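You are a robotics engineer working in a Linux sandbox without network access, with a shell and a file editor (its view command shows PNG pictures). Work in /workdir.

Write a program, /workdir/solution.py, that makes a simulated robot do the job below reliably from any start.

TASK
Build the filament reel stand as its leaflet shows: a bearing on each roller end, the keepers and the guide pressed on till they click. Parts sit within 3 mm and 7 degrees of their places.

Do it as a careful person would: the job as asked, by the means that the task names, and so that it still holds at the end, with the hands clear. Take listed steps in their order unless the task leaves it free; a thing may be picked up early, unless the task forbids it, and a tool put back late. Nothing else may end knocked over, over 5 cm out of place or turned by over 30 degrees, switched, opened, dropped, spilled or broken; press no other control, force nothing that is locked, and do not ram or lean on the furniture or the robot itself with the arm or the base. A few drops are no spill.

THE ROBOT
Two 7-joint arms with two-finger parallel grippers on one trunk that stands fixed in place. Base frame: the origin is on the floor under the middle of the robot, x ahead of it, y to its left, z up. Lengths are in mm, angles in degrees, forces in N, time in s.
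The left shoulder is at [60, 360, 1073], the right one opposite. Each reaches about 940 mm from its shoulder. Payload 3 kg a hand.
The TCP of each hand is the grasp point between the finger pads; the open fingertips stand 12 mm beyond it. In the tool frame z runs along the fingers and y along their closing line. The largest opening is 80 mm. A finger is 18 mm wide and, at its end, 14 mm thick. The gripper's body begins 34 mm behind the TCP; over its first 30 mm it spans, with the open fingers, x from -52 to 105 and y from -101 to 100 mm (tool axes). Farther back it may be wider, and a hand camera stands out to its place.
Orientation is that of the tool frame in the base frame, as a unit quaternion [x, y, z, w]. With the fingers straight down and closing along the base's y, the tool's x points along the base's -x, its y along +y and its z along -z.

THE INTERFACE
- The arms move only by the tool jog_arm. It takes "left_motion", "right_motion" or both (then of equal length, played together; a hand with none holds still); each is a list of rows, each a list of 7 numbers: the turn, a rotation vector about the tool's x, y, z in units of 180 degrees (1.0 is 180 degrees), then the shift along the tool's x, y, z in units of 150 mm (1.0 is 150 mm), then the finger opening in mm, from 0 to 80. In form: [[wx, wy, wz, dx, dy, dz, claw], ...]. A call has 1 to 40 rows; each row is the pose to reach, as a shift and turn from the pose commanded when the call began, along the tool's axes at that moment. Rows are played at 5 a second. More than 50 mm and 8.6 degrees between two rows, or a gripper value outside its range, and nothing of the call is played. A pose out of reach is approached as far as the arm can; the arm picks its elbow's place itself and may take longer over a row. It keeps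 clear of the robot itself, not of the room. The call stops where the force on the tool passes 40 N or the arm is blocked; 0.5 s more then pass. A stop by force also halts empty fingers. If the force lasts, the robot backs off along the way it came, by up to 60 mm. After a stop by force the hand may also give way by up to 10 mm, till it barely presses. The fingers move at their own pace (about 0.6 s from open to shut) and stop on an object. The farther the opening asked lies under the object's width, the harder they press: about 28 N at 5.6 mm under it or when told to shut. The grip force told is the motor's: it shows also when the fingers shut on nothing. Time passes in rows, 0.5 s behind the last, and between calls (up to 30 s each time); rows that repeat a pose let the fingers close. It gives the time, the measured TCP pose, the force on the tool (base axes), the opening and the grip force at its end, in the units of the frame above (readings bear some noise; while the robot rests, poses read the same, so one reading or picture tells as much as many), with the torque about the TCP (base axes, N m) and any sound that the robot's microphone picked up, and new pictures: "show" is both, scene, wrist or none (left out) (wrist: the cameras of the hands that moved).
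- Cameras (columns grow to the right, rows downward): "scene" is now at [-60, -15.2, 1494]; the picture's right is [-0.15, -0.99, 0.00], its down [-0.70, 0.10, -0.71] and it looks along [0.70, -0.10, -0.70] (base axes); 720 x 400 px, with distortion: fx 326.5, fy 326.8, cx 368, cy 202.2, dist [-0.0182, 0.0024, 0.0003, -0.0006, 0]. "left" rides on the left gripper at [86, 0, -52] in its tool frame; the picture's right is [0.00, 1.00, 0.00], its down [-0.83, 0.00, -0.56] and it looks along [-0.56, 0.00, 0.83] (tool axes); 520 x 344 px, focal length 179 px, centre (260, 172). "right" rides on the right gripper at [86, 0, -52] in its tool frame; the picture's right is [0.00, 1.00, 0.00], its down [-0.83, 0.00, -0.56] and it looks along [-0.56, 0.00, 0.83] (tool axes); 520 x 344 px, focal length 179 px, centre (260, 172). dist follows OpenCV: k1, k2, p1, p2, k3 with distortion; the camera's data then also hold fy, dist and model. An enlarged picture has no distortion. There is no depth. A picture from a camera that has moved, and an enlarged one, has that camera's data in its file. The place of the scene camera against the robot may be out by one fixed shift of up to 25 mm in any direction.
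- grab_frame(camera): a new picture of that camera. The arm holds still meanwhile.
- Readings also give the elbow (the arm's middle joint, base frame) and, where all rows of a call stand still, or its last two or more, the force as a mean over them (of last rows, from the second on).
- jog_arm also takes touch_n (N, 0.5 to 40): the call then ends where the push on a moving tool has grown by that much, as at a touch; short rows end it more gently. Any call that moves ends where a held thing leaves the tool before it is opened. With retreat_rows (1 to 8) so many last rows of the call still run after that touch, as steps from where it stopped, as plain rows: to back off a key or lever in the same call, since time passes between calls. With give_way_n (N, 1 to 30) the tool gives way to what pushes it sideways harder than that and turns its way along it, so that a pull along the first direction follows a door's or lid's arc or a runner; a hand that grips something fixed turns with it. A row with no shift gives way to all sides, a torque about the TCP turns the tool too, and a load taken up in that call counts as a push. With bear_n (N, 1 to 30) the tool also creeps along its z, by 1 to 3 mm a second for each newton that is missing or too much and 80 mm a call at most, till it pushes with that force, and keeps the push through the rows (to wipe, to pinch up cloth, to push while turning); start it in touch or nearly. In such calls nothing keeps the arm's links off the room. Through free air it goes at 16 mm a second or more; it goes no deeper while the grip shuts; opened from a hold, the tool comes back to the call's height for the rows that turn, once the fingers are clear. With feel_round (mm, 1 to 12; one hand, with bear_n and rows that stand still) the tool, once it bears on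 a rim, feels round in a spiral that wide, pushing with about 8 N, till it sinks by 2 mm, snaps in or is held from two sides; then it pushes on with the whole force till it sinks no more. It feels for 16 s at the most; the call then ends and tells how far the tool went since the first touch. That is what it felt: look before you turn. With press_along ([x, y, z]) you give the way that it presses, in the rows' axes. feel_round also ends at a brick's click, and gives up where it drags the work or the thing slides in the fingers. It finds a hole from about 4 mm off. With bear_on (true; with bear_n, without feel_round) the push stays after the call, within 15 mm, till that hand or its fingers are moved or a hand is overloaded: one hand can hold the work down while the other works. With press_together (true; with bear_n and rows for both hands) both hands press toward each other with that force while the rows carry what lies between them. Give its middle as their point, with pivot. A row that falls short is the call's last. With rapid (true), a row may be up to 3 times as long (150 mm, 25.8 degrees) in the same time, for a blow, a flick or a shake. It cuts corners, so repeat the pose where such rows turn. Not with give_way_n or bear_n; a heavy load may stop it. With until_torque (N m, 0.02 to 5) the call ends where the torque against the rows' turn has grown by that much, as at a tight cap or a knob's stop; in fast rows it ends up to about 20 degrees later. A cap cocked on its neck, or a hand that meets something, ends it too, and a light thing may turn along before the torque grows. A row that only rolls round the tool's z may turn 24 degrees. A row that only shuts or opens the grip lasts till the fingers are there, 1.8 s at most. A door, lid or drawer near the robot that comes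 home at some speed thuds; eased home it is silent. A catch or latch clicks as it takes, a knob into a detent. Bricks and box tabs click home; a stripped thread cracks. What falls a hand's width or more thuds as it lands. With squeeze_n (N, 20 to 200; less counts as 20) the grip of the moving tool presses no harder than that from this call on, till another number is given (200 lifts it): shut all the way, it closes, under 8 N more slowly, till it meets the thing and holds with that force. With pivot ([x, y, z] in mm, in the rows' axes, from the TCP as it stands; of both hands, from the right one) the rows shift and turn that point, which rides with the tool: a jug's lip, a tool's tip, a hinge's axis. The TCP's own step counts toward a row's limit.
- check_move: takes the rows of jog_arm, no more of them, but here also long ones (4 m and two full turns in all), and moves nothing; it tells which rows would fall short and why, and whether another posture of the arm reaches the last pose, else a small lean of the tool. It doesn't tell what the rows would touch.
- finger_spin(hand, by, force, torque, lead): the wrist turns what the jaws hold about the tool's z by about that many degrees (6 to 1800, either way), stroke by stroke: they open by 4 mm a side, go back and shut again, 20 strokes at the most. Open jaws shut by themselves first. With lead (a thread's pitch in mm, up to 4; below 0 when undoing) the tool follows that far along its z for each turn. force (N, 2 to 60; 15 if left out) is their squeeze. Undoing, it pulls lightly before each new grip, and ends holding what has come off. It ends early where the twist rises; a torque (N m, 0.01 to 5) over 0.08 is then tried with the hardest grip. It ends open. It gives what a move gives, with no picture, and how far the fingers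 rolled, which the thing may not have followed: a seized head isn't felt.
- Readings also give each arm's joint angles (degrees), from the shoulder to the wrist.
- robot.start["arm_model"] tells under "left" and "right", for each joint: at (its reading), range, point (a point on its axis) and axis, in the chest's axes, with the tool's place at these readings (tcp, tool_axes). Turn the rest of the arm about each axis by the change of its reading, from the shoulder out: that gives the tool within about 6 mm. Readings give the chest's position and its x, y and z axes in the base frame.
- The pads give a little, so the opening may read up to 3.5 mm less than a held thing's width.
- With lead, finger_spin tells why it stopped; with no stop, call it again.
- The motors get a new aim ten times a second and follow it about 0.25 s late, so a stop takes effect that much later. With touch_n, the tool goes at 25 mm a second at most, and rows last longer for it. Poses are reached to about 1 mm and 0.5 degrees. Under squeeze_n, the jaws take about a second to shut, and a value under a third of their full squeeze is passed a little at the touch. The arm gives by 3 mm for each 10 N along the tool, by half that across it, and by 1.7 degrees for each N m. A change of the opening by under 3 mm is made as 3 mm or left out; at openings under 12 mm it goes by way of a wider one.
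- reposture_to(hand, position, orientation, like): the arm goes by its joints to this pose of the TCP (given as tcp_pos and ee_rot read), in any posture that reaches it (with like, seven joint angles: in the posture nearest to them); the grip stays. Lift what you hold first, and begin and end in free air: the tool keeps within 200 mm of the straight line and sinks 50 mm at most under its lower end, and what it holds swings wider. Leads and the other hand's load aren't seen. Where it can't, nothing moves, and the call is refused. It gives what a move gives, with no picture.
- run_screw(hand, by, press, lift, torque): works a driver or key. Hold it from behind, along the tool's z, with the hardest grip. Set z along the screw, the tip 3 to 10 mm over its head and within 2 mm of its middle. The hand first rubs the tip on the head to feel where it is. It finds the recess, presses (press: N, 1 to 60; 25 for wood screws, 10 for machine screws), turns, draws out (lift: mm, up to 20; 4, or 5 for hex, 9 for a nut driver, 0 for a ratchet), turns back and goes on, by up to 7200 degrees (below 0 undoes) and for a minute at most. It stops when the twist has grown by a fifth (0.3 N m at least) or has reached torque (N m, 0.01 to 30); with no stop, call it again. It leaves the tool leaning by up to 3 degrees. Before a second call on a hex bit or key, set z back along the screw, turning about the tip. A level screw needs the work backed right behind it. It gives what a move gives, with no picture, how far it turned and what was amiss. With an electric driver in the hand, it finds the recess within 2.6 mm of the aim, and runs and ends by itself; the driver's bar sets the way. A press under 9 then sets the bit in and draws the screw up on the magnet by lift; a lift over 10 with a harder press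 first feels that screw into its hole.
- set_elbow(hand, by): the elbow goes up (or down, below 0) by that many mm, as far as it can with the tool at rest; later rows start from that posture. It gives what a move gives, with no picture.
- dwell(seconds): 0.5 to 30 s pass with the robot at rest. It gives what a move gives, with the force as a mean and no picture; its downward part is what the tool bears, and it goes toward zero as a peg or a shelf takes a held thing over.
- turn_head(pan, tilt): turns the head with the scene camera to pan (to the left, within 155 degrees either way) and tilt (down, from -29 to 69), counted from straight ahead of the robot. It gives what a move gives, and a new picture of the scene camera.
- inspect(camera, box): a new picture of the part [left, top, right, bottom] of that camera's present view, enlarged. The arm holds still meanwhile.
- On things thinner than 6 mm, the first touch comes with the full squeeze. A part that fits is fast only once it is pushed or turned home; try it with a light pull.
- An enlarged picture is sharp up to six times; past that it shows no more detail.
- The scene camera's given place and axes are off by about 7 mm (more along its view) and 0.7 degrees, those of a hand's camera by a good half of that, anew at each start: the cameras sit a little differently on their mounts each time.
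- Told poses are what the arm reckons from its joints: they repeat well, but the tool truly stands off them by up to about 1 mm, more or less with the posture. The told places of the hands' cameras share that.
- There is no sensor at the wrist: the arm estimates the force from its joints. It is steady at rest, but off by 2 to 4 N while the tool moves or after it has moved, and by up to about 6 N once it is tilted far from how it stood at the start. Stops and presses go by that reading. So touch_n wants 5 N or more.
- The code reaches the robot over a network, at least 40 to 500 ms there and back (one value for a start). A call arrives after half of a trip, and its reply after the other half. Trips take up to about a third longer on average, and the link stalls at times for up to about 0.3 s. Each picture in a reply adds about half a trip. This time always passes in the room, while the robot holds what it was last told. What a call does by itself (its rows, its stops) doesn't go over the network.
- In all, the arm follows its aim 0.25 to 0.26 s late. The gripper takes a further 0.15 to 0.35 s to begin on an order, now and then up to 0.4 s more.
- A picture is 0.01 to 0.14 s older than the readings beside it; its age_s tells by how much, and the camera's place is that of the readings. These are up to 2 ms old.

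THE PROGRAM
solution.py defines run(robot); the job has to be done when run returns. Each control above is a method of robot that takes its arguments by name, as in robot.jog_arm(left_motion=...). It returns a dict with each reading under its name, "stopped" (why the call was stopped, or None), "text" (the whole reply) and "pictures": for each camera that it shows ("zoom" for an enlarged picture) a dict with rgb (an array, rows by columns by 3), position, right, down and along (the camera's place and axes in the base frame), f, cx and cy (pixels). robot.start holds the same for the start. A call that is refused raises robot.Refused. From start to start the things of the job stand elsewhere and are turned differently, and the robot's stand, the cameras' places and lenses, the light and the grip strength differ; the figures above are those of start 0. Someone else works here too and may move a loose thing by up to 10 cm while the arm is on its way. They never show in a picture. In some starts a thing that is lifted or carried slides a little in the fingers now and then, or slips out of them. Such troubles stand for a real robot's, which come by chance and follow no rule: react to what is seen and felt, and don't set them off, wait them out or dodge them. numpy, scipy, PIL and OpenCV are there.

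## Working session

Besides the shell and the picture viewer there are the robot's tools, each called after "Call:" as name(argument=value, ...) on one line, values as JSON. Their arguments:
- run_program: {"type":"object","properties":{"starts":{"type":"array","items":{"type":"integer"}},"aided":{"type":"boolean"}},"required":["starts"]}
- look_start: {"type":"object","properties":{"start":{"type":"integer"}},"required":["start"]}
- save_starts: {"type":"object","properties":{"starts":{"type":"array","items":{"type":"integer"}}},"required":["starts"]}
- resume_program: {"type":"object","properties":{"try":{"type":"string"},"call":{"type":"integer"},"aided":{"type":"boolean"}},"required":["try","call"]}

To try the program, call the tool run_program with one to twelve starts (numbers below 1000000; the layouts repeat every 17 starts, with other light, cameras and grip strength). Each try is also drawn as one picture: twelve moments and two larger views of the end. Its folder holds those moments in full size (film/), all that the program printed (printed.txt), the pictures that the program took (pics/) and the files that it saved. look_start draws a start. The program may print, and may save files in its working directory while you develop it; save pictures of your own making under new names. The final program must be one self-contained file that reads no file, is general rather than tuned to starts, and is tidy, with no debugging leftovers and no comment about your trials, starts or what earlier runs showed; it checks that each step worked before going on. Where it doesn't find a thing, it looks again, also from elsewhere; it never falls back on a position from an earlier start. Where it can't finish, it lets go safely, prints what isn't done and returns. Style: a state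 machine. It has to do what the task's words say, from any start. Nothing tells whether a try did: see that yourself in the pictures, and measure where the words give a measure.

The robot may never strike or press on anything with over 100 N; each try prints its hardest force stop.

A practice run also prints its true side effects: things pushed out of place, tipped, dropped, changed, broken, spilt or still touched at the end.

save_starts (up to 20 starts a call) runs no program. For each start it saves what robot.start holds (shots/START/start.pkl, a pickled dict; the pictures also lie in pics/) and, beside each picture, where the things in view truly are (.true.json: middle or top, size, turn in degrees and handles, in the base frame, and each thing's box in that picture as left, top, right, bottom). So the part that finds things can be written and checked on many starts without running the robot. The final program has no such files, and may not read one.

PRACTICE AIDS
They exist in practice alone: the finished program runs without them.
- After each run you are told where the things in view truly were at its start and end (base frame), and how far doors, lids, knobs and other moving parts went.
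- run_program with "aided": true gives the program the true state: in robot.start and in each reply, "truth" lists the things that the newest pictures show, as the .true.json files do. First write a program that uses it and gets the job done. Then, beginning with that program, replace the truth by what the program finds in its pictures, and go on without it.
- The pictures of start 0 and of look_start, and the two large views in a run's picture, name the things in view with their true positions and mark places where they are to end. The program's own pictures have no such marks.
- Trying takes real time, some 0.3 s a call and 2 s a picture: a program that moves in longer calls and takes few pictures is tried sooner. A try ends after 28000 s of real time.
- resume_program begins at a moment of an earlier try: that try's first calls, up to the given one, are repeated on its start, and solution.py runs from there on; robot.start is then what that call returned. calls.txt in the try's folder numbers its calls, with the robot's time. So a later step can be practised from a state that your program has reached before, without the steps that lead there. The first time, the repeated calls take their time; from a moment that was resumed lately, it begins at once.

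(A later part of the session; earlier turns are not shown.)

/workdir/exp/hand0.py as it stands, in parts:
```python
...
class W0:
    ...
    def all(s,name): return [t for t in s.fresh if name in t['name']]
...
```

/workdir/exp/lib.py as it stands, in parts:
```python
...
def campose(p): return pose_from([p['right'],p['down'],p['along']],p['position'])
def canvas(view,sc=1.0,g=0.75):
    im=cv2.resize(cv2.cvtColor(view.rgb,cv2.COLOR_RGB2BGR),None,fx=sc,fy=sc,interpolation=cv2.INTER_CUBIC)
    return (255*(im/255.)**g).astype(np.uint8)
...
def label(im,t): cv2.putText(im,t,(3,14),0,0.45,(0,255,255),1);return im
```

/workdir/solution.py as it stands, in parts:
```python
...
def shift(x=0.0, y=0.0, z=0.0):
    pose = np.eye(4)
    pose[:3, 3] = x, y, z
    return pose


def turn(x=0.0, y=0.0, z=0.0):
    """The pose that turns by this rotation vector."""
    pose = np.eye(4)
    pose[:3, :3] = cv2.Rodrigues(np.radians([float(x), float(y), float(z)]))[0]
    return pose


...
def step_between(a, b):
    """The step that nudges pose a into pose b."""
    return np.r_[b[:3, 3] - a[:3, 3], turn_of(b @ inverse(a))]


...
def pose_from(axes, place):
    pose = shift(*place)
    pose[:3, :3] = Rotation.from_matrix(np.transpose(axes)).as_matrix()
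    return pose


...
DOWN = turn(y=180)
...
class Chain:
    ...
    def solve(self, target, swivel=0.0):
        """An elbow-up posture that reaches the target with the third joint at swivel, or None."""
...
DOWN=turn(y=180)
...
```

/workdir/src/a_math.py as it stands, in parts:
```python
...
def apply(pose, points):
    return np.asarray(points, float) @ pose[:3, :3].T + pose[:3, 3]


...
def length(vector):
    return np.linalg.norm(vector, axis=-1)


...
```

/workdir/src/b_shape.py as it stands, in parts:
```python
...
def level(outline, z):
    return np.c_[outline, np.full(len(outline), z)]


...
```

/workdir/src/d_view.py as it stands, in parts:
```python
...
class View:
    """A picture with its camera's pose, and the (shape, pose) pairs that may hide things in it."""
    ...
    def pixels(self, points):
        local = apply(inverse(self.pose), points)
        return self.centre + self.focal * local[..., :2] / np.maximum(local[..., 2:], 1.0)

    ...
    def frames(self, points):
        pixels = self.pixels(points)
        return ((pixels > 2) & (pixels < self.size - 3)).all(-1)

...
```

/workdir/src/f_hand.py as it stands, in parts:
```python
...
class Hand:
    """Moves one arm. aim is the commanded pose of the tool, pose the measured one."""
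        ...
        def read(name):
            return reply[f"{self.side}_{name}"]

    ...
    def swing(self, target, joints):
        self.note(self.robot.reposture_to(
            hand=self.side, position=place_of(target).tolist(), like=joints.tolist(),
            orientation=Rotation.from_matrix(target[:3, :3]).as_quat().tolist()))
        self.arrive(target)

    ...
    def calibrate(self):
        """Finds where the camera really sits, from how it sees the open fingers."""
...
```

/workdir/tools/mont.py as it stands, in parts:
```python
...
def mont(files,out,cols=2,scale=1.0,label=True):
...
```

```bash
cd /workdir && cat src/e_kin.py src/f_hand.py exp/lib.py exp/off.py tools/layouts.py tools/bx.sh
```

```text
# ---------------------------------------------------------------- the arm's kinematics

class Chain:
    """The joints of one arm, as robot.start tells them."""

    EASY = np.array([0.0, 30.0, 0.0, 100.0, 0.0, 55.0, -45.0])

    def __init__(self, model, chest):
        self.at = np.array(model["at"], float)
        self.low, self.high = np.array(model["range"], float).T
        self.points = apply(chest, model["point"])
        self.axes = unit(model["axis"]) @ chest[:3, :3].T
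        tool = shift(*model["tcp"])
        tool[:3, :3] = Rotation.from_matrix(np.array(model["tool_axes"]).T).as_matrix()
        self.tool = chest @ tool
        self.shoulder = self.points[0]

    def forward(self, joints):
        """The tool's pose, and a point and the axis of each joint."""
        rotation, offset = np.eye(3), np.zeros(3)
        points, axes = np.empty((7, 3)), np.empty((7, 3))
        for i, angle in enumerate(np.radians(joints - self.at)):
            points[i], axes[i] = rotation @ self.points[i] + offset, rotation @ self.axes[i]
            rotation = rotation @ cv2.Rodrigues(self.axes[i] * angle)[0]
            offset = points[i] - rotation @ self.points[i]
        pose = shift(*offset)
        pose[:3, :3] = rotation
        return pose @ self.tool, points, axes

    def follow(self, target, joints, free=slice(None), rounds=25):
        """The joints nearest to these that reach the target, or None."""
        joints = np.array(joints, float)
        for _ in range(rounds):
            pose, points, axes = self.forward(joints)
            spin = cv2.Rodrigues(target[:3, :3] @ pose[:3, :3].T)[0].ravel()
            error = np.r_[(target[:3, 3] - pose[:3, 3]) / 300, spin]
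            if length(error) < 5e-4:
                return joints
            rates = np.c_[np.cross(axes, pose[:3, 3] - points) / 300, axes][free]
            step = rates @ np.linalg.solve(rates.T @ rates + 4e-4 * np.eye(6), error)
            joints[free] += np.degrees(step) / max(1.0, np.abs(step).max() / 0.5)
        return None

    def solve(self, target, swivel=0.0):
        """An elbow-up posture that reaches the target with the third joint at swivel, or None."""
        flange = apply(target, (0, 0, -207)) - self.shoulder
        along = flange @ target[:3, 2]
        if np.hypot(np.sqrt(flange @ flange - along ** 2) - 88, along) > 722:
            return None
        joints = self.EASY.copy()
        joints[0], joints[2] = heading(flange) * self.axes[0, 2] - swivel / 2, swivel
        pose, _, axes = self.forward(joints)
        joints[6] += wrap(heading(target[:3, 1]) - heading(pose[:3, 1])) * np.sign(axes[6, 2])
        joints = self.follow(target, joints, [0, 1, 3, 4, 5, 6])
        if joints is not None:
            joints[6] = self.EASY[6] + wrap(joints[6] - self.EASY[6])
        return joints

    def slack(self, joints):
        """The degrees left to the nearest joint limit, or to the stretched elbow."""
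        if joints is None:
            return -1.0
        return float(min((joints - self.low).min(), (self.high - joints).min(), joints[3] - 27))


# ---------------------------------------------------------------- one hand with its camera

class Setback(Exception):
    """Something did not go as planned."""


PALM = [((-32, -103, -100), (32, 103, -34)), ((-53, -20, -86), (-26, 20, -37)),
        ((30, -13, -92), (100, 13, -70)), ((79, -14, -75), (106, 14, -47))]
FINGER = [((-8.8, 0, -6), (8.8, 15, 12)), ((-10, 8, -16), (10, 22, -6)),
          ((-11, 13, -34), (11, 28, -16))]
FINGER_EDGES = np.array([
    [(7.52, 2, 10.5), (7.52, 11, 10.6)], [(8.69, 9.39, 8), (8.7, 9.37, -4.9)],
    [(8.6, 14.27, 8), (8.55, 14.38, -4.5)], [(8.71, 0.6, -5.52), (8.71, 7.5, -5.52)],
    [(-8.7, 1.5, -5.6), (-8.7, 7, -5.6)], [(8.65, 15.52, -5.61), (9.89, 23.65, -19.72)],
    [(-9.21, 8.22, -6.34), (-9.99, 13.32, -15.14)], [(8, 7.98, -5.94), (-8, 7.98, -5.94)],
    [(8.78, 8.3, -6.46), (9.98, 16.23, -20.32)]])


def both_fingers(pairs, opening):
    """Pairs of points on one finger, as they lie on both fingers at this opening."""
    one = np.array(pairs, float) + (0, opening / 2, 0)
    return np.vstack([one, one * (1, -1, 1)])


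def finger_boxes(opening):
    return np.sort(both_fingers(FINGER, opening), axis=1)


def camera_pose(picture):
    return pose_from([picture["right"], picture["down"], picture["along"]], picture["position"])


class Hand:
    """Moves one arm. aim is the commanded pose of the tool, pose the measured one."""

    def __init__(self, robot, side):
        start = robot.start
        self.robot, self.side = robot, side
        self.chain = Chain(start["arm_model"][side],
                           pose_from(start["chest axes"], start["chest position"]))
        self.load = None
        self.clicked = False
        self.note(start)
        self.aim, self.opening = self.pose, min(self.width, 80.0)
        picture = start["pictures"][side]
        self.mount = inverse(self.pose) @ camera_pose(picture)
        self.lens = View(picture, np.eye(4))

    def note(self, reply):
        def read(name):
            return reply[f"{self.side}_{name}"]

        self.pose = pose_from(Rotation.from_quat(read("ee_rot")).as_matrix().T, read("tcp_pos"))
        self.joints, self.width = np.array(read("joint angles")), read("opening")
        self.stopped = reply.get("stopped")
        self.clicked |= any(line.startswith("heard") and ("snap" in line or "click" in line)
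                            for line in reply.get("text", "").splitlines())

    def play(self, poses, **options):
        """Goes through these poses; tells whether a touch ended the move."""
        for first in range(0, len(poses), 40):
            batch = poses[first:first + 40]
            moves = [inverse(self.aim) @ pose for pose in batch]
            rows = [np.r_[turn_of(m) / 180, place_of(m) / 150, self.opening].tolist() for m in moves]
            self.note(self.robot.jog_arm(**{f"{self.side}_motion": rows}, **options))
            self.arrive(batch[-1], may_stop=bool(options))
            if self.stopped:
                return True
        return False

    def arrive(self, target, may_stop=False):
        self.aim = self.pose if self.stopped else target
        if self.load and self.width < self.load.grasp.width - 3.5:
            name, self.load = self.load.thing.kind.name, None
            raise Setback(f"the {name} left the {self.side} hand")
        if self.stopped and not may_stop:
            raise Setback(self.stopped)

    def line(self, start, target, pace=30.0, spin=6.0):
        distance, angle = apart(start, target)
        count = int(max(1, np.ceil(distance / pace), np.ceil(angle / spin)))
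        return [between(start, target, (k + 1) / count) for k in range(count)]

    def go(self, target, pace=30.0, **options):
        return self.play(self.line(self.aim, target, pace), **options)

    def settle(self, target, back=UP):
        """Goes to a target nearby by a small detour, since the arm ignores tiny steps."""
        detour = nudged(target, np.r_[2.5 * back, 1.2 * back])
        self.play(self.line(self.aim, detour, 12) + [target])

    def back_off(self, offset, pace=20.0):
        """Leaves a contact, after which the commanded pose is known only roughly."""
        self.go(shift(*offset) @ self.aim, pace)
        self.aim = self.pose

    def press(self, force):
        self.aim = self.pose
        self.play([self.aim] * 6, bear_n=force, give_way_n=4,
                  press_along=(-UP @ self.pose[:3, :3]).tolist())
        self.aim = self.pose

    def grip(self, opening):
        if opening > self.width:
            self.load = None
        if opening != self.opening:
            self.opening = float(opening)
            self.play([self.aim])

    def swing(self, target, joints):
        self.note(self.robot.reposture_to(
            hand=self.side, position=place_of(target).tolist(), like=joints.tolist(),
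            orientation=Rotation.from_matrix(target[:3, :3]).as_quat().tolist()))
        self.arrive(target)

    def look(self, points, margin=6.0):
        """An enlarged view of these points, with a margin in pixels of the whole picture."""
        eye, whole = self.pose @ self.mount, self.lens.size
        pixels = np.clip(self.lens.pixels(apply(inverse(eye), points)), 0, whole)
        share = np.clip(((np.ptp(pixels, axis=0) + 2 * margin) / whole).max(), 1 / 6, 1)
        corner = (pixels.min(0) + pixels.max(0) - share * whole) / 2
        corner = np.clip(corner, 0, (1 - share) * whole)
        box = np.r_[corner, corner + share * whole].round().astype(int).tolist()
        picture = self.robot.inspect(camera=self.side, box=box)["pictures"]["zoom"]
        boxes = [*finger_boxes(self.width + 1) + [(-0.7, 0, -0.7), (0.7, 0, 0)],
                 ((-24, -103, -50), (24, 103, -33))]
        gripper = Shape([face for low, high in boxes for face in block(*zip(low, high))])
        return View(picture, eye, [(gripper, self.pose)])

    def calibrate(self):
        """Finds where the camera really sits, from how it sees the open fingers."""
        self.grip(80)
        sights = []
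        for edges in np.split(both_fingers(FINGER_EDGES, self.width), 2):
            view = self.look(apply(self.pose, edges[:5].reshape(-1, 3)), margin=22)
            view.covers.clear()
            sights.append((view, Wires(edges)))
        fit = Fit(sights, self.pose, (4.5, 4.5, 4.5, 0.4, 0.4, 0.4), self.pose, effort=30000)
        if fit.score > 0.65:
            self.mount = inverse(fit.pose) @ self.pose @ self.mount
        return fit.score > 0.65
import sys,pickle,glob,time,json
for f in sorted(glob.glob('/workdir/src/*.py')): exec(compile(open(f).read(),f,'exec'))
sys.path.insert(0,'/workdir/tools')
from mont import mont
np.set_printoptions(precision=2,suppress=True,linewidth=200)
def campose(p): return pose_from([p['right'],p['down'],p['along']],p['position'])
def canvas(view,sc=1.0,g=0.75):
    im=cv2.resize(cv2.cvtColor(view.rgb,cv2.COLOR_RGB2BGR),None,fx=sc,fy=sc,interpolation=cv2.INTER_CUBIC)
    return (255*(im/255.)**g).astype(np.uint8)
def dots(im,uv,sc=1.0,col=(0,255,0)):
    for u in (uv+0.5)*sc-0.5:
        x,y=int(round(u[0])),int(round(u[1]))
        if 0<=x<im.shape[1] and 0<=y<im.shape[0]: im[y,x]=col
    return im
def over(view,shape,pose,sc=1.0,im=None,col=(0,255,0),covers=()):
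    if im is None: im=canvas(view,sc)
    o=Outline(view,shape,pose,covers,2000)
    return dots(im,o.drawn(pose)[0],sc,col)
def label(im,t): cv2.putText(im,t,(3,14),0,0.45,(0,255,255),1);return im
import pickle
for f in ('src/a_math.py','src/b_shape.py','src/e_kin.py'): exec(open('/workdir/'+f).read())
np.set_printoptions(precision=1,suppress=True,linewidth=200)
DOWN=turn(y=180)
st=pickle.load(open('/workdir/shots/9/start.pkl','rb'))
CH={h:Chain(st['arm_model'][h],shift(*st['chest position'])) for h in ('left','right')}
def test(h,T):
    for sw in (-30,0,30):
        q=CH[h].solve(T,sw);print(h,place_of(T),sw,q,round(CH[h].slack(q),1))
import json,glob,numpy as np,cv2,sys
sys.path.insert(0,'/workdir/tools')
from mont import mont
def things(s):
    out={}
    for f in glob.glob(f'/workdir/shots/{s}/pics/*.true.json'):
        for t in json.load(open(f))['things']: out[t['name'],tuple(t['centre'])]=t
    return list(out.values())
if __name__=='__main__':
  ims=[]
  for s in range(17):
    im=np.full((250,480,3),255,np.uint8);sc=0.5
    px=lambda p:(int((330-p[1])*sc),int((1000-p[0])*sc))
    T=things(s)
    for t in sorted(T,key=lambda t:'board' not in t['name']):
        c=np.array(t['centre'][:2]);a=np.radians(t['yaw']);u=np.array([np.cos(a),np.sin(a)]);v=np.array([-u[1],u[0]])
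        sx,sy=t['size'][:2]
        if t['name']=='reel roller': sy=108
        col={'reel stand base':(90,90,90),'side cheek':(200,80,0),'guide post':(200,80,0),'bearing keeper':(0,120,255),'filament guide':(0,120,255),'reel roller':(0,160,0)}.get(t['name'],(0,0,0) if 'bearing' in t['name'] else (170,200,220))
        P=np.array([px(c+i*sx/2*u+j*sy/2*v) for i,j in((1,1),(1,-1),(-1,-1),(-1,1))])
        cv2.fillPoly(im,[P],col)
        if t['name']=='reel stand base': cv2.circle(im,px(c+90*u),5,(0,0,255),-1)
        if t['name'] in('side cheek','bearing keeper'): cv2.line(im,px(c),px(c+v*22),col,2)
    for y in (360,-360):
        for r in (800,): cv2.circle(im,px((60,y)),int(r*sc),(200,200,200),1)
    cv2.putText(im,f'{s} n={len(T)}',(3,14),0,0.5,(0,0,0),1);cv2.rectangle(im,(0,0),(479,249),(0,0,0),1)
    ims.append(im)
  mont(ims,'/workdir/view/layouts.png',4)
#!/bin/sh
cd /workdir; cat src/a_math.py src/b_shape.py src/e_kin.py exp/hand0.py "$@" > solution.py
```

View /workdir/view/layouts.png

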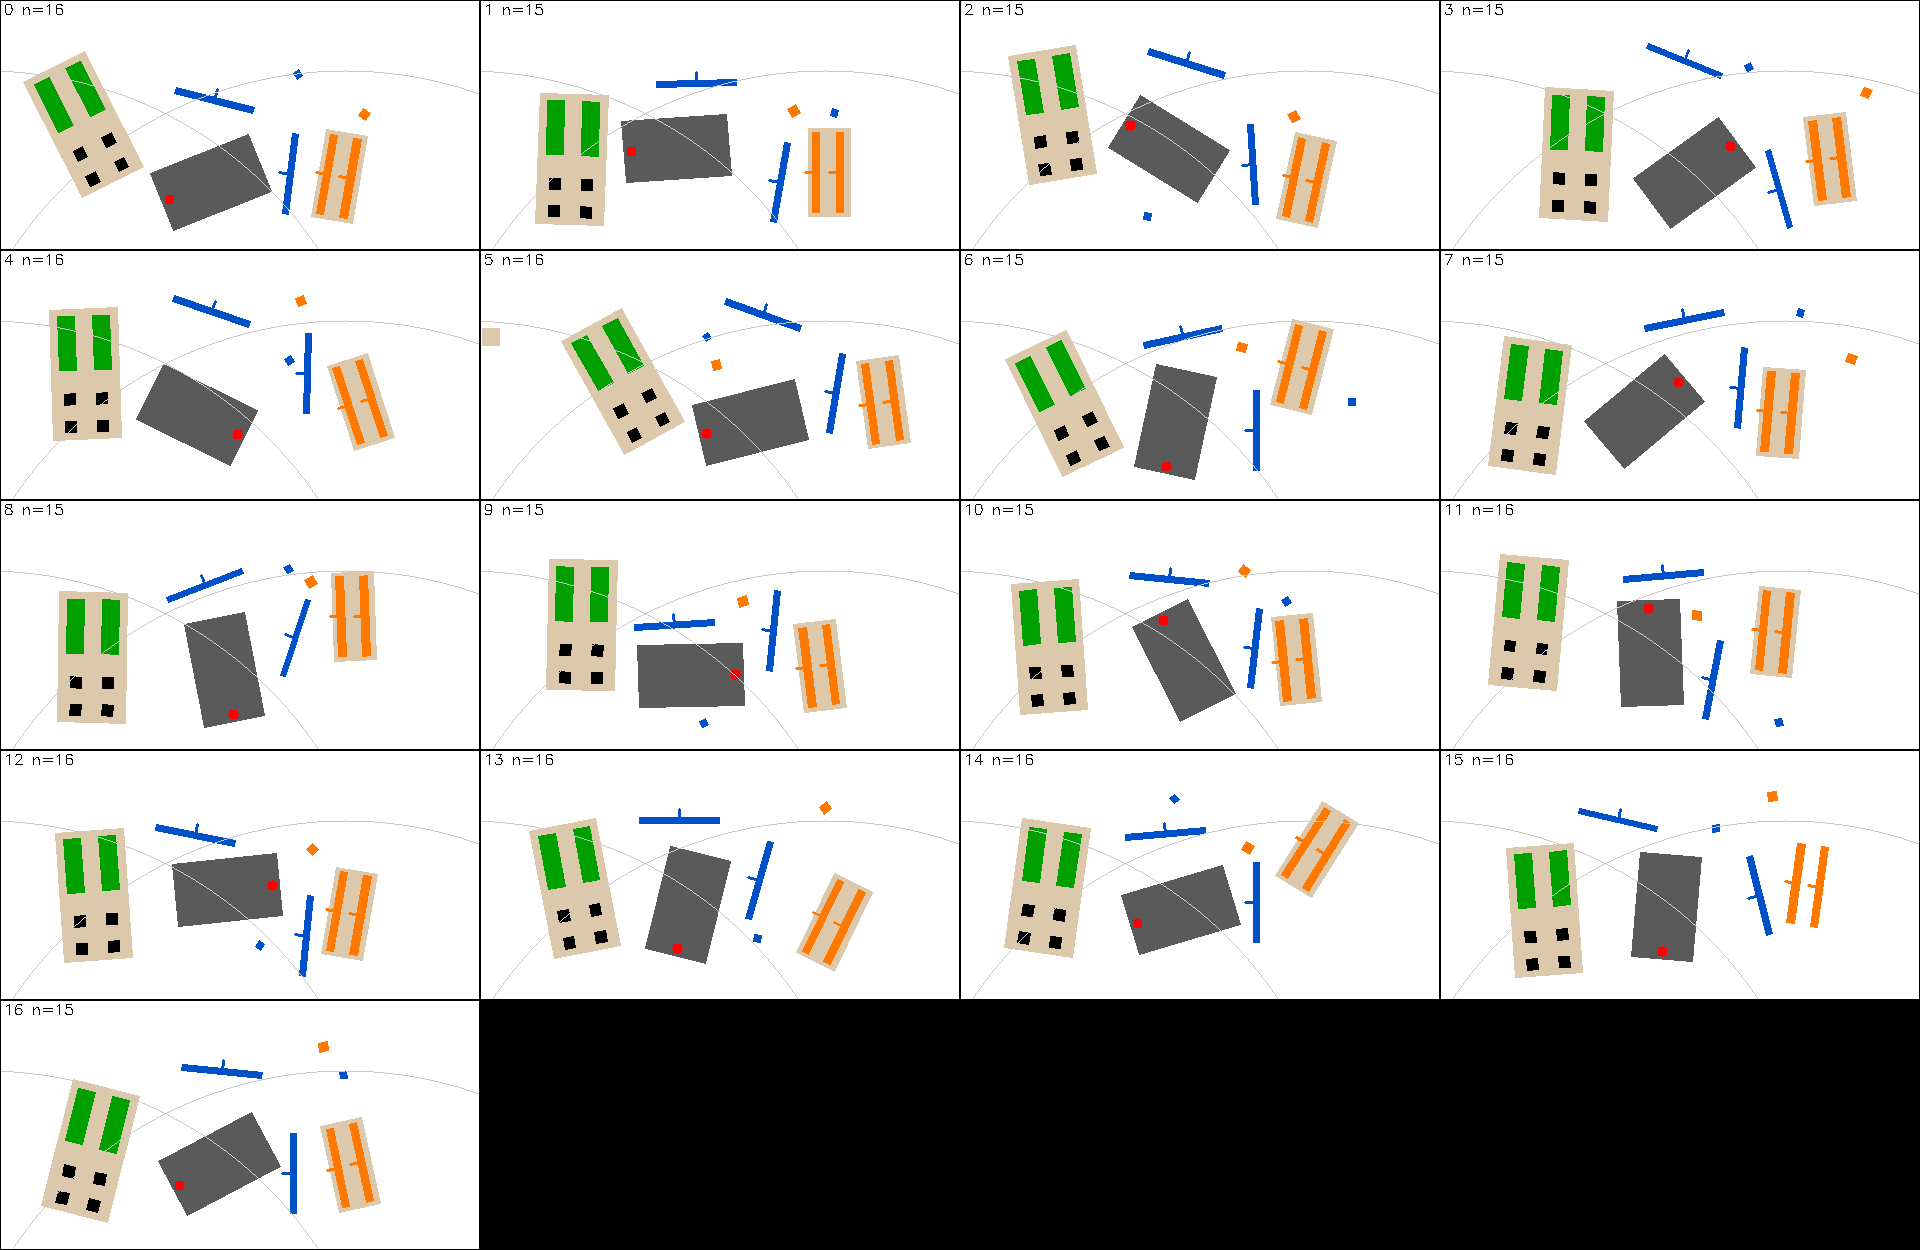

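View /workdir/start0/pics/000_scene.png

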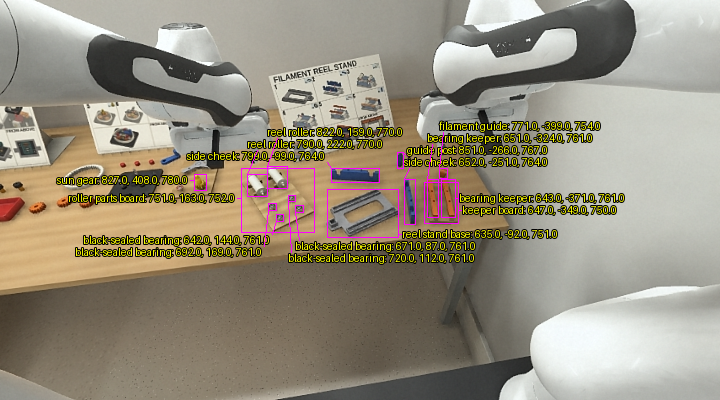

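```bash
cd /workdir && cat exp/hand0.py exp/x8.py exp/x9.py exp/collect1.py; ls runs runs/008_start4 runs/008_start4/pics; cat tools/mont.py tools/ms.py
```

```text
import pickle
np.set_printoptions(precision=2,suppress=True,linewidth=200)
DOWN=turn(y=180)
class H0:
    def __init__(s,robot,side,world):
        s.robot,s.side,s.world=robot,side,world
        if 'arm_model' in robot.start: m=robot.start['arm_model'][side];c=robot.start['chest position']
        else:
            st=pickle.load(open('/workdir/shots/9/start.pkl','rb'));m=st['arm_model'][side];c=st['chest position']
        s.chain=Chain(m,shift(*c))
        s.note(robot.start);s.aim=s.pose;s.opening=min(80,s.width) if robot.start[side+'_finger_force']<5 else 0
    def note(s,r):
        k=s.side
        s.pose=shift(*r[k+'_tcp_pos']);s.pose[:3,:3]=Rotation.from_quat(r[k+'_ee_rot']).as_matrix()
        s.force=np.array(r[k+'_wrist_force']);s.width=r[k+'_opening'];s.joints=np.array(r[k+'_joint angles']);s.r=r
        s.world.note(r);return r
    def say(s,tag,T=None):
        t=s.r['text'];extra=[l for l in t.split('\n') if not l.startswith(('left_','right_','t:','chest','head','left joints','right joints','hardest','stops so','stopped'))]
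        print(tag,s.side,'t',s.r['t'],'at',place_of(s.pose),'err',step_between(T,s.pose) if T is not None else '','F',s.force,'w',s.width,s.r[s.side+'_finger_force'],'|',s.r['stopped'],'|',' '.join(extra)[:400])
    def play(s,poses,tag='',**kw):
        rows=[]
        for p in poses:
            d=inverse(s.aim)@p;rows.append([*(turn_of(d)/180),*(d[:3,3]/150),s.opening])
        r=s.note(s.robot.jog_arm(**{s.side+'_motion':np.array(rows).tolist()},**kw))
        s.aim=s.pose if r['stopped'] or 'bear_n' in kw or 'give_way_n' in kw else poses[-1]
        s.say(tag,poses[-1]);return r
    def go(s,T,pace=35,spin=7,tag='go',hold=0,**kw):
        d,a=apart(s.aim,T);n=int(max(1,np.ceil(d/pace),np.ceil(a/spin)))
        return s.play([between(s.aim,T,k/n) for k in range(1,n+1)]+[T]*hold,tag,**kw)
    def away(s,T,pace=20):
        s.go(T,pace,tag='away');s.aim=s.pose
    def settle(s,T,back=(0,0,2.5)):
        return s.play([nudged(T,np.r_[back,T[:3,2]*1.2]),T],'settle')
    def grip(s,o,**kw):
        s.opening=o;return s.play([s.aim],'grip',**kw)
    def rep(s,T,sw=None):
        qs=[s.chain.solve(T,w) for w in ((0,-20,20,-40,40) if sw is None else (sw,))]
        q=max(qs,key=lambda q:min(20,s.chain.slack(q)))
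        s.note(s.robot.reposture_to(hand=s.side,position=T[:3,3].tolist(),orientation=Rotation.from_matrix(T[:3,:3]).as_quat().tolist(),**({} if q is None else dict(like=q.tolist()))))
        s.aim=s.pose if s.r['stopped'] else T;s.say('rep',T);print('   ',s.joints)
    def zoom(s,X,rad,name=''): return s.world.zoom(s.side,X,rad,name,s)
class W0:
    def __init__(s,robot): s.robot=robot;s.truth=[];s.shots=[];s.fresh=[]
    def note(s,r):
        if r.get('truth'):
            s.fresh=r['truth']
            for t in r['truth']:
                s.truth=[u for u in s.truth if u['name']!=t['name'] or length(np.subtract(u['centre'],t['centre']))>12]+[t]
    def all(s,name): return [t for t in s.fresh if name in t['name']]
    def show(s,*names):
        for t in s.fresh:
            if any(n in t['name'] for n in names): print('    T',t['name'],t['centre'],t['yaw'],t['tilt'],t['foot_top_z'],{k:v for k,v in t.items() if k not in('name','centre','yaw','tilt','foot_top_z','size','box')})
    def scene(s):
        r=s.robot.grab_frame(camera='scene');s.note(r);return r['pictures']['scene']
    def zoom(s,cam,X,rad,name='',hand=None):
        pic=s.robot.grab_frame(camera=cam)['pictures'][cam]
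        d=np.array(X)-pic['position']; z=d@pic['along']
        u=pic['cx']+pic['f']*(d@pic['right'])/z; v=pic['cy']+pic['f']*(d@pic['down'])/z
        H,W=pic['rgb'].shape[:2]
        hw=min(pic['f']*rad/z,W/2); hh=hw*H/W
        u=np.clip(u,hw,W-hw);v=np.clip(v,hh,H-hh)
        r=s.robot.inspect(camera=cam,box=[int(u-hw),int(v-hh),int(u+hw),int(v+hh)]);s.note(r)
        p=r['pictures']['zoom']
        s.shots.append(dict(name=name,cam=cam,pic=p,truth=r.get('truth'),pose=hand and hand.pose,width=hand and hand.width))
        pickle.dump(s.shots,open('shots.pkl','wb'))
        return p
def tp(t,z=None):
    c=t['centre'];return shift(c[0],c[1],c[2] if z is None else z)@turn(z=t['yaw'])
def run(robot):
    w=W0(robot);L=H0(robot,'left',w);R=H0(robot,'right',w)
    G=turn(y=55)@shift(8.5,0,-11.3)
    L.say=lambda *a:0
    for (x,y),d,(px,py) in zip(((644,96),(645,160)),(2.4,2.8),((644.6,-47),(756.2,-45.5))):
        X=shift(x,y,765);T=X@turn(z=200)@DOWN@G
        L.grip(0);L.rep(shift(z=70)@T);L.go(shift(z=6)@T)
        L.go(shift(z=-4)@T,1.1,touch_n=7);z=L.pose[2,3];print('touch',L.pose[2,3]-T[2,3],L.force)
        L.go(shift(z=5)@L.aim,5);L.aim=L.pose
        L.grip(32);T[2,3]=z-d;L.go(T,4);L.grip(17);print('grip',L.width,L.r['left_finger_force'],z-L.pose[2,3]);L.go(shift(z=12)@T,3);L.go(shift(z=70)@T,20)
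        def look(n):
            L.zoom((px,-47,775),45,n)
            print(n,place_of(L.pose)-place_of(S),L.force,[(t['name'][-7:],t['centre'],t['yaw'],t['tilt']) for t in w.fresh if (abs(t['centre'][0]-px)<12 or 670<t['centre'][0]<710) and -110<t['centre'][1]<0],[l for l in L.r['text'].split('\n') if 'sound' in l or 'heard' in l])
        S=shift(px,py,774)@turn(z=-89.2)@DOWN@turn(y=-35)@shift(8.5,0,-11.3)
        L.rep(shift(0,20,80)@S,0);L.go(shift(0,20,0)@S);L.go(shift(0,7,0)@S,10);look('front')
        L.play([shift((-1)**k*1.1,v,0)@S for k,v in enumerate(np.arange(6,2.9,-.3))]+[shift(0,2.5,0)@S]);look('wig')
        L.go(shift(0,.3,0)@S);look('in')
        L.grip(30);look('open')
        L.go(shift(0,7,0)@S,5);L.grip(0);look('back')
        for v in (2.2,0,-2.1): L.go(shift(0,v,0)@S,2.2);look(str(v))
        L.go(shift(0,10,0)@S,3);L.go(shift(0,15,30)@S);look('end');L.go(shift(0,15,80)@S)
    L.rep(shift(420,380,1000)@DOWN)
def run(robot):
    w=W0(robot);L=H0(robot,'left',w);R=H0(robot,'right',w)
    B=shift(700.5,-101.3,740)@turn(z=180)
    jobs=[('keeper',shift(665,-325,761)@turn(z=7)@shift(0,-1.5),B@turn(z=180)@shift(0,48.2,48),shift(0,1.6,13.5)@DOWN,32),
          ('post',shift(554,-118,740)@turn(z=26),B@shift(106,0,8)@turn(z=180),shift(0,0,44)@DOWN,32),
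          ('filament',shift(797,-196,740)@turn(z=-74),B@shift(106,0,54)@turn(z=180),shift(0,0,16)@DOWN,34)]
    for name,X,Y,G,o in jobs:
        say=R.say;R.say=lambda *a:0
        R.grip(o);R.rep(shift(z=80)@X@G,0);R.go(shift(z=25)@X@G);R.zoom(place_of(X@G),110,name+' pre');R.go(X@G,10,touch_n=10);R.grip(0);R.go(shift(z=90)@R.aim,20)
        R.rep(shift(z=50)@Y@G,0);R.go(shift(z=17 if name=='post' else 11)@Y@G);R.zoom(place_of(Y@G),120 if name=='keeper' else 70,name+' above');w.show(name)
        R.say=say
        R.go(shift(z=-2)@Y@G,2,touch_n=7);R.zoom(place_of(Y@G),120 if name=='keeper' else 70,name+' touch');w.show(name)
        for f in (8,16,28):
            R.play([R.aim]*5,'bear',bear_n=f,give_way_n=4)
        R.zoom(place_of(Y@G),120 if name=='keeper' else 70,name+' pressed');w.show(name)
        R.say=lambda *a:0
        R.grip(o);R.away(shift(z=50)@R.aim);R.zoom(place_of(Y@G),110,name+' done');w.show(name,'base');R.say=say
D4=turn(y=180)
def run(robot):
    b=B(robot)
    C={h:Chain(robot.start['arm_model'][h],shift(*robot.start['chest position'])) for h in ('left','right')}
    truth={}
    def note(r):
        for t in r.get('truth',[]): truth[t['name'],tuple(t['centre'])]=t
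    def rep(h,T,sw=0):
        q=C[h].solve(T,sw)
        r=b.upd(robot.reposture_to(hand=h,position=T[:3,3].tolist(),orientation=Rot.from_matrix(T[:3,:3]).as_quat().tolist(),like=q.tolist()))
    def ins(cam,box,name):
        r=robot.inspect(camera=cam,box=box);note(r)
        b.shots.append(dict(name=name,cam=cam,pic=r['pictures']['zoom'],read={k:v for k,v in b.last.items() if k not in('pictures','arm_model')}))
    rep('left',shift(420,380,1000)@D4)
    rep('right',shift(420,-380,1000)@D4)
    for h in ('left','right'):
        ins(h,[50,160,210,270],'fl');ins(h,[310,160,470,270],'fr')
    b.upd(robot.jog_arm(left_motion=[[0,0,0,0,0,0,22]]*3,right_motion=[[0,0,0,0,0,0,22]]*3))
    for h in ('left','right'): ins(h,[160,150,360,282],'f22')
    b.upd(robot.jog_arm(left_motion=[[0,0,0,0,0,0,80]],right_motion=[[0,0,0,0,0,0,80]]))
    r=robot.turn_head(pan=-9,tilt=43);note(r);p=r['pictures']['scene']
    def box(y0,y1):
        d=np.array([[x,y,z] for x in (520,1020) for y in (y0,y1) for z in (740,)])-p['position']
        u=p['cx']+p['f']*(d@p['right'])/(d@p['along']);v=p['cy']+p['f']*(d@p['down'])/(d@p['along'])
        return [int(u.min()),int(v.min()),int(u.max()),int(v.max())]
    ins('scene',box(-650,300),'all');ins('scene',box(-200,300),'l');ins('scene',box(-600,-100),'r')
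    rep('right',shift(560,-250,1040)@D4@turn(y=-3));ins('right',[40,0,480,290],'sv')
    pickle.dump(list(truth.values()),open('truth.pkl','wb'))
    b.save()
runs:
002_start1
003_start1
004_start1
005_start1
006_start1
007_start1
008_start13
008_start14
008_start4
008_start6
008_start9
009_start9
010_start9
011_start9
012_start9
013_start9
014_start9
015_start9
016_start1
016_start13
016_start4
016_start6
016_start9
017_start9
018_start9
019_start9

runs/008_start4:
calls.txt
film
film.png
pics
printed.txt
shots.pkl
solution.py
truth.pkl

runs/008_start4/pics:
000_left.json
000_left.png
000_right.json
000_right.png
000_scene.json
000_scene.png
003_zoom.json
003_zoom.png
004_zoom.json
004_zoom.png
005_zoom.json
005_zoom.png
006_zoom.json
006_zoom.png
009_zoom.json
009_zoom.png
010_zoom.json
010_zoom.png
012_scene.json
012_scene.png
013_zoom.json
013_zoom.png
014_zoom.json
014_zoom.png
015_zoom.json
015_zoom.png
017_zoom.json
017_zoom.png
import sys,cv2,numpy as np
def mont(files,out,cols=2,scale=1.0,label=True):
    ims=[]
    for f in files:
        im=cv2.imread(f) if isinstance(f,str) else f
        if scale!=1: im=cv2.resize(im,None,fx=scale,fy=scale,interpolation=cv2.INTER_AREA if scale<1 else cv2.INTER_CUBIC)
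        if label and isinstance(f,str): cv2.putText(im,f.split('/')[-1][:-4],(3,14),0,0.45,(0,255,255),1)
        ims.append(im)
    h=max(i.shape[0] for i in ims);w=max(i.shape[1] for i in ims)
    rows=(len(ims)+cols-1)//cols
    M=np.zeros((rows*h,cols*w,3),np.uint8)
    for k,i in enumerate(ims):
        M[k//cols*h:k//cols*h+i.shape[0],k%cols*w:k%cols*w+i.shape[1]]=i
    cv2.imwrite(out,M)
if __name__=='__main__':
    mont(sys.argv[4:],sys.argv[1],int(sys.argv[2]),float(sys.argv[3]))
import sys,pickle,cv2
sys.path.insert(0,'/workdir/tools')
from mont import mont
S=pickle.load(open(sys.argv[1]+'/shots.pkl','rb'))
ims=[]
for i in map(int,sys.argv[5:]):
    im=cv2.cvtColor(S[i]['pic']['rgb'],cv2.COLOR_RGB2BGR).copy()
    cv2.putText(im,f"{i} {S[i]['name']}",(3,14),0,0.45,(0,255,255),1); ims.append(im)
mont(ims,sys.argv[2],int(sys.argv[3]),float(sys.argv[4]))
```

```bash
cd /workdir && cat > tools/b.sh <<'E'
#!/bin/sh
cd /workdir; cat src/*.py "$@" > solution.py; python -m py_compile solution.py
E
chmod +x tools/b.sh
cat > exp/c2.py <<'E'

import pickle
def run(robot):
    H={s:Hand(robot,s) for s in ('left','right')}
    shots=[];truth={}
    def ins(h,box,name):
        r=robot.inspect(camera=h.side,box=box)
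        for t in r.get('truth',[]): truth[t['name'],tuple(t['centre'])]=t
        shots.append(dict(name=name,cam=h.side,pic=r['pictures']['zoom'],pose=h.pose,mount=h.mount,width=h.width))
    for s,y in (('left',170),('right',-270)):
        h=H[s];T=shift(580,y,1010)@DOWN@turn(y=-8)
        h.swing(T,h.chain.solve(T,0));m=h.mount
        print(s,h.calibrate(),step_between(m,h.mount).round(2),h.joints)
    for h in H.values():
        ins(h,[0,0,520,344],'all')
        for x in (65,195,325):
            for y in (10,95,180): ins(h,[x-20,y-10,x+150,y+102],'t')
    pickle.dump(shots,open('shots.pkl','wb'));pickle.dump(list(truth.values()),open('truth.pkl','wb'))
E
tools/b.sh exp/c2.py; python - <<'E'
exec(open('/workdir/exp/lib.py').read())
T=shift(580,170,1010)@DOWN@turn(y=-8)
m=pose_from([(0,1,0),(-0.827,0,-0.562),(-0.562,0,0.827)],(86.3,0,-52.2))
print(T@m)
E
```

```text
[[   0.      0.74    0.67  487.28]
 [   1.      0.      0.    170.  ]
 [   0.      0.67   -0.74 1049.68]
 [   0.      0.      0.      1.  ]]
```

Call:
run_program(starts=[22], aided=true)

```text
start 22: the program ran to its end; ended at 15 s after 26 calls; force stops 0; side effects: none; picture: runs/020_start22/film.png
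truly, at the start (base frame, mm): reel stand base middle [655.0, -211.0, 751.0], turned 104.0 degrees; side cheek middle [870.0, -236.0, 764.0], turned -110.0 degrees; side cheek middle [713.0, -382.0, 764.0], turned -10.0 degrees; reel roller middle [774.0, 105.0, 770.0], turned -61.0 degrees; black-sealed bearing middle [630.0, 21.0, 761.0], turned -61.0 degrees; black-sealed bearing middle [661.0, -35.0, 761.0], turned -61.0 degrees; reel roller middle [808.0, 44.0, 770.0], turned -61.0 degrees; black-sealed bearing middle [678.0, 48.0, 761.0], turned -61.0 degrees; black-sealed bearing middle [709.0, -8.0, 761.0], turned -61.0 degrees; guide post middle [826.0, -124.0, 767.0], turned 134.0 degrees; bearing keeper middle [692.0, -451.0, 761.0], turned 8.0 degrees; bearing keeper middle [699.0, -499.0, 761.0], turned 8.0 degrees; filament guide middle [770.0, -143.0, 754.0], turned -78.0 degrees; roller parts board middle [737.0, 44.0, 752.0], turned -61.0 degrees; keeper board middle [696.0, -477.0, 750.0], turned -82.0 degrees; sun gear middle [827.0, 308.0, 780.0], turned -90.0 degrees
truly, at the end (base frame, mm): reel stand base middle [655.0, -211.0, 751.0], turned 104.0 degrees; side cheek middle [870.0, -236.0, 764.0], turned -110.0 degrees; side cheek middle [713.0, -382.0, 764.0], turned -10.0 degrees; reel roller middle [774.0, 105.0, 770.0], turned -61.0 degrees; black-sealed bearing middle [630.0, 21.0, 761.0], turned -61.0 degrees; black-sealed bearing middle [661.0, -35.0, 761.0], turned -61.0 degrees; reel roller middle [808.0, 44.0, 770.0], turned -61.0 degrees; black-sealed bearing middle [678.0, 48.0, 761.0], turned -61.0 degrees; black-sealed bearing middle [709.0, -8.0, 761.0], turned -61.0 degrees; guide post middle [826.0, -124.0, 767.0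], turned 134.0 degrees; bearing keeper middle [692.0, -451.0, 761.0], turned 8.0 degrees; bearing keeper middle [699.0, -499.0, 761.0], turned 8.0 degrees; filament guide middle [770.0, -143.0, 754.0], turned -78.0 degrees; roller parts board middle [737.0, 44.0, 752.0], turned -61.0 degrees; keeper board middle [696.0, -477.0, 750.0], turned -82.0 degrees; sun gear middle [827.0, 308.0, 780.0], turned -90.0 degrees
left True [ 1.41  1.07 -0.37  0.22 -0.32 -0.04] [ 14.4   1.8   6.2 128.1  -4.3  42.9  23.6]
right True [-5.78  0.51  5.9  -0.14 -0.2  -0.02] [  3.4  -2.5   6.6 133.3  -1.4  41.5  11.3]
```

```bash
cd /workdir && python tools/ms.py runs/020_start22 view/a.png 3 1 0 10 5 15 12 18 2 8 14
```

```text
(no output)
```

View /workdir/view/a.png

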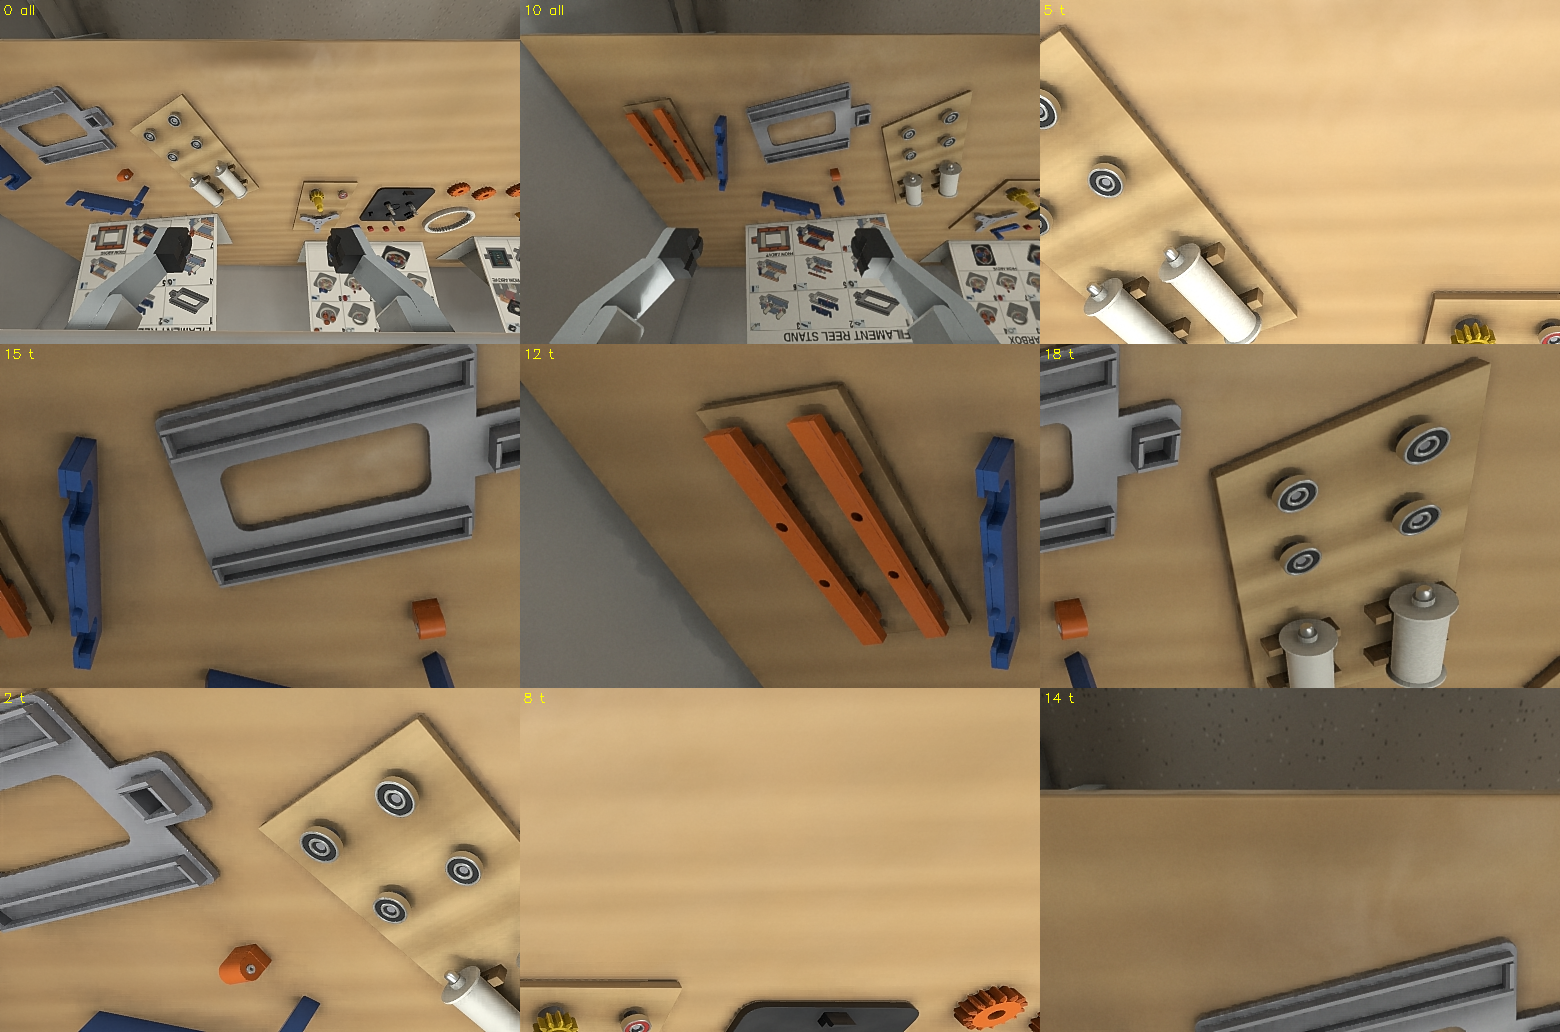

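```bash
cd /workdir && cat >> exp/lib.py <<'E'
from layouts import things as layout_things
def true_pose(t):
    n=t['name'];c=t['centre'];Y=turn(z=t['yaw'])
    if n=='reel stand base': return BASE,shift(c[0],c[1],TABLE)@Y@shift(-17.5)
    if n=='side cheek': return CHEEK,shift(c[0],c[1],c[2]-23.5 if c[2]>766 else TABLE)@Y
    if n=='reel roller': return ROLLER,shift(*c)@Y@turn(z=90)@turn(y=90)
    if n=='black-sealed bearing': return BEARING,shift(c[0],c[1],761.5)
    if n=='bearing keeper': return KEEPER,shift(c[0],c[1],c[2]-.5)@Y@shift(0,-1.5)
    if n=='guide post': return POST,shift(c[0],c[1],c[2]-27)@Y
    if n=='filament guide': return GUIDE,shift(c[0],c[1],c[2]-14)@Y
    if n=='roller parts board': return ROLLER_BOARD,shift(c[0],c[1],TABLE)@Y@turn(z=90)
    if n=='keeper board': return KEEPER_BOARD,shift(c[0],c[1],TABLE)@Y@turn(z=90)
    return None,None
E
cat > exp/col.py <<'E'
exec(open('/workdir/exp/lib.py').read())
R={}
for s in range(17):
    st=pickle.load(open(f'shots/{s}/start.pkl','rb'))
    for cam in ('left','right'):
        p=st['pictures'][cam];v=View(p,campose(p))
        lg=np.log(cv2.GaussianBlur(v.rgb.astype(np.float32),(0,0),.6)+6);ch=np.dstack([lg[...,0]-lg[...,1],lg[...,2]-lg[...,1],lg.mean(2)])
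        g=level(np.mgrid[560:850:10,-400:300:10].reshape(2,-1).T,TABLE);g=g[v.frames(g)]
        at=lambda P:ch[tuple(v.pixels(P).round().astype(int).T[::-1])]
        w=np.median(at(g),0);R.setdefault('wood',[]).append(w)
        d=at(g)-w;d=d[length(d[:,:2])<.25];R.setdefault('wood sd',[]).append(d.std(0))
        for t in layout_things(s):
            k,P=true_pose(t)
            if k is None: continue
            c={BASE:[(75,0,8),(-75,0,8),(0,32,8),(0,-32,8)],ROLLER_BOARD:[(-78,0,8),(-20,0,8)],KEEPER:[(0,1.5,8),(40,1.5,8),(-40,1.5,8)]}.get(k,[k.shape.middle])
            c=apply(P,c)
            if v.frames(c).all() and v.pixels(c)[:,1].max()<220: R.setdefault(k.name,[]).append(np.median(at(c),0)-w)
for k,a in R.items(): print(k,len(a),*np.percentile(a,[10,50,90],axis=0))
E
python exp/col.py
```

```text
wood 34 [ 0.18 -0.37  4.73] [ 0.2  -0.34  4.89] [ 0.24 -0.29  5.  ]
wood sd 34 [0.02 0.05 0.14] [0.03 0.05 0.19] [0.04 0.07 0.22]
base 33 [-0.18  0.31 -0.02] [-0.17  0.32  0.06] [-0.17  0.34  0.12]
cheek 48 [-0.54  0.63 -0.83] [-0.47  0.74 -0.69] [-0.33  0.78 -0.28]
roller 52 [-0.19  0.21  0.15] [-0.17  0.26  0.49] [-0.13  0.29  0.55]
bearing 133 [-0.19  0.1  -0.35] [-0.16  0.28 -0.03] [-0.06  0.32  0.25]
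post 19 [-0.52  0.42 -0.95] [-0.39  0.71 -0.66] [-0.12  0.78 -0.37]
roller board 34 [-0.02 -0.03  0.02] [-0.02 -0.    0.14] [-0.01  0.01  0.18]
keeper 41 [ 0.37 -0.42 -0.46] [ 0.43 -0.3  -0.33] [ 0.46 -0.15 -0.21]
guide 20 [ 0.27 -0.52 -0.81] [ 0.45 -0.28 -0.59] [ 0.5   0.01 -0.17]
keeper board 27 [ 0.02 -0.37 -0.57] [ 0.05 -0.04 -0.39] [ 0.46  0.06 -0.3 ]
```

```bash
cd /workdir && cat > exp/tab.py <<'E'
exec(open('/workdir/exp/lib.py').read())
ims=[]
for s in range(17):
    st=pickle.load(open(f'shots/{s}/start.pkl','rb'))
    p=st['pictures']['right'];v=View(p,campose(p))
    X,Y=np.mgrid[1100:480:-2.5,330:-720:-2.5]
    uv=v.pixels(np.dstack([X,Y,X*0+TABLE])).astype(np.float32)
    im=cv2.remap(canvas(v),uv,None,cv2.INTER_LINEAR)
    for x in (520,900,1000): im[int((1100-x)/2.5),::4]=(0,255,0)
    for y in (-525,-625): im[::4,int((330-y)/2.5)]=(0,255,0)
    ims.append(label(im,str(s)))
mont(ims,'view/a.png',4)
E
python exp/tab.py
```

```text
(no output)
```

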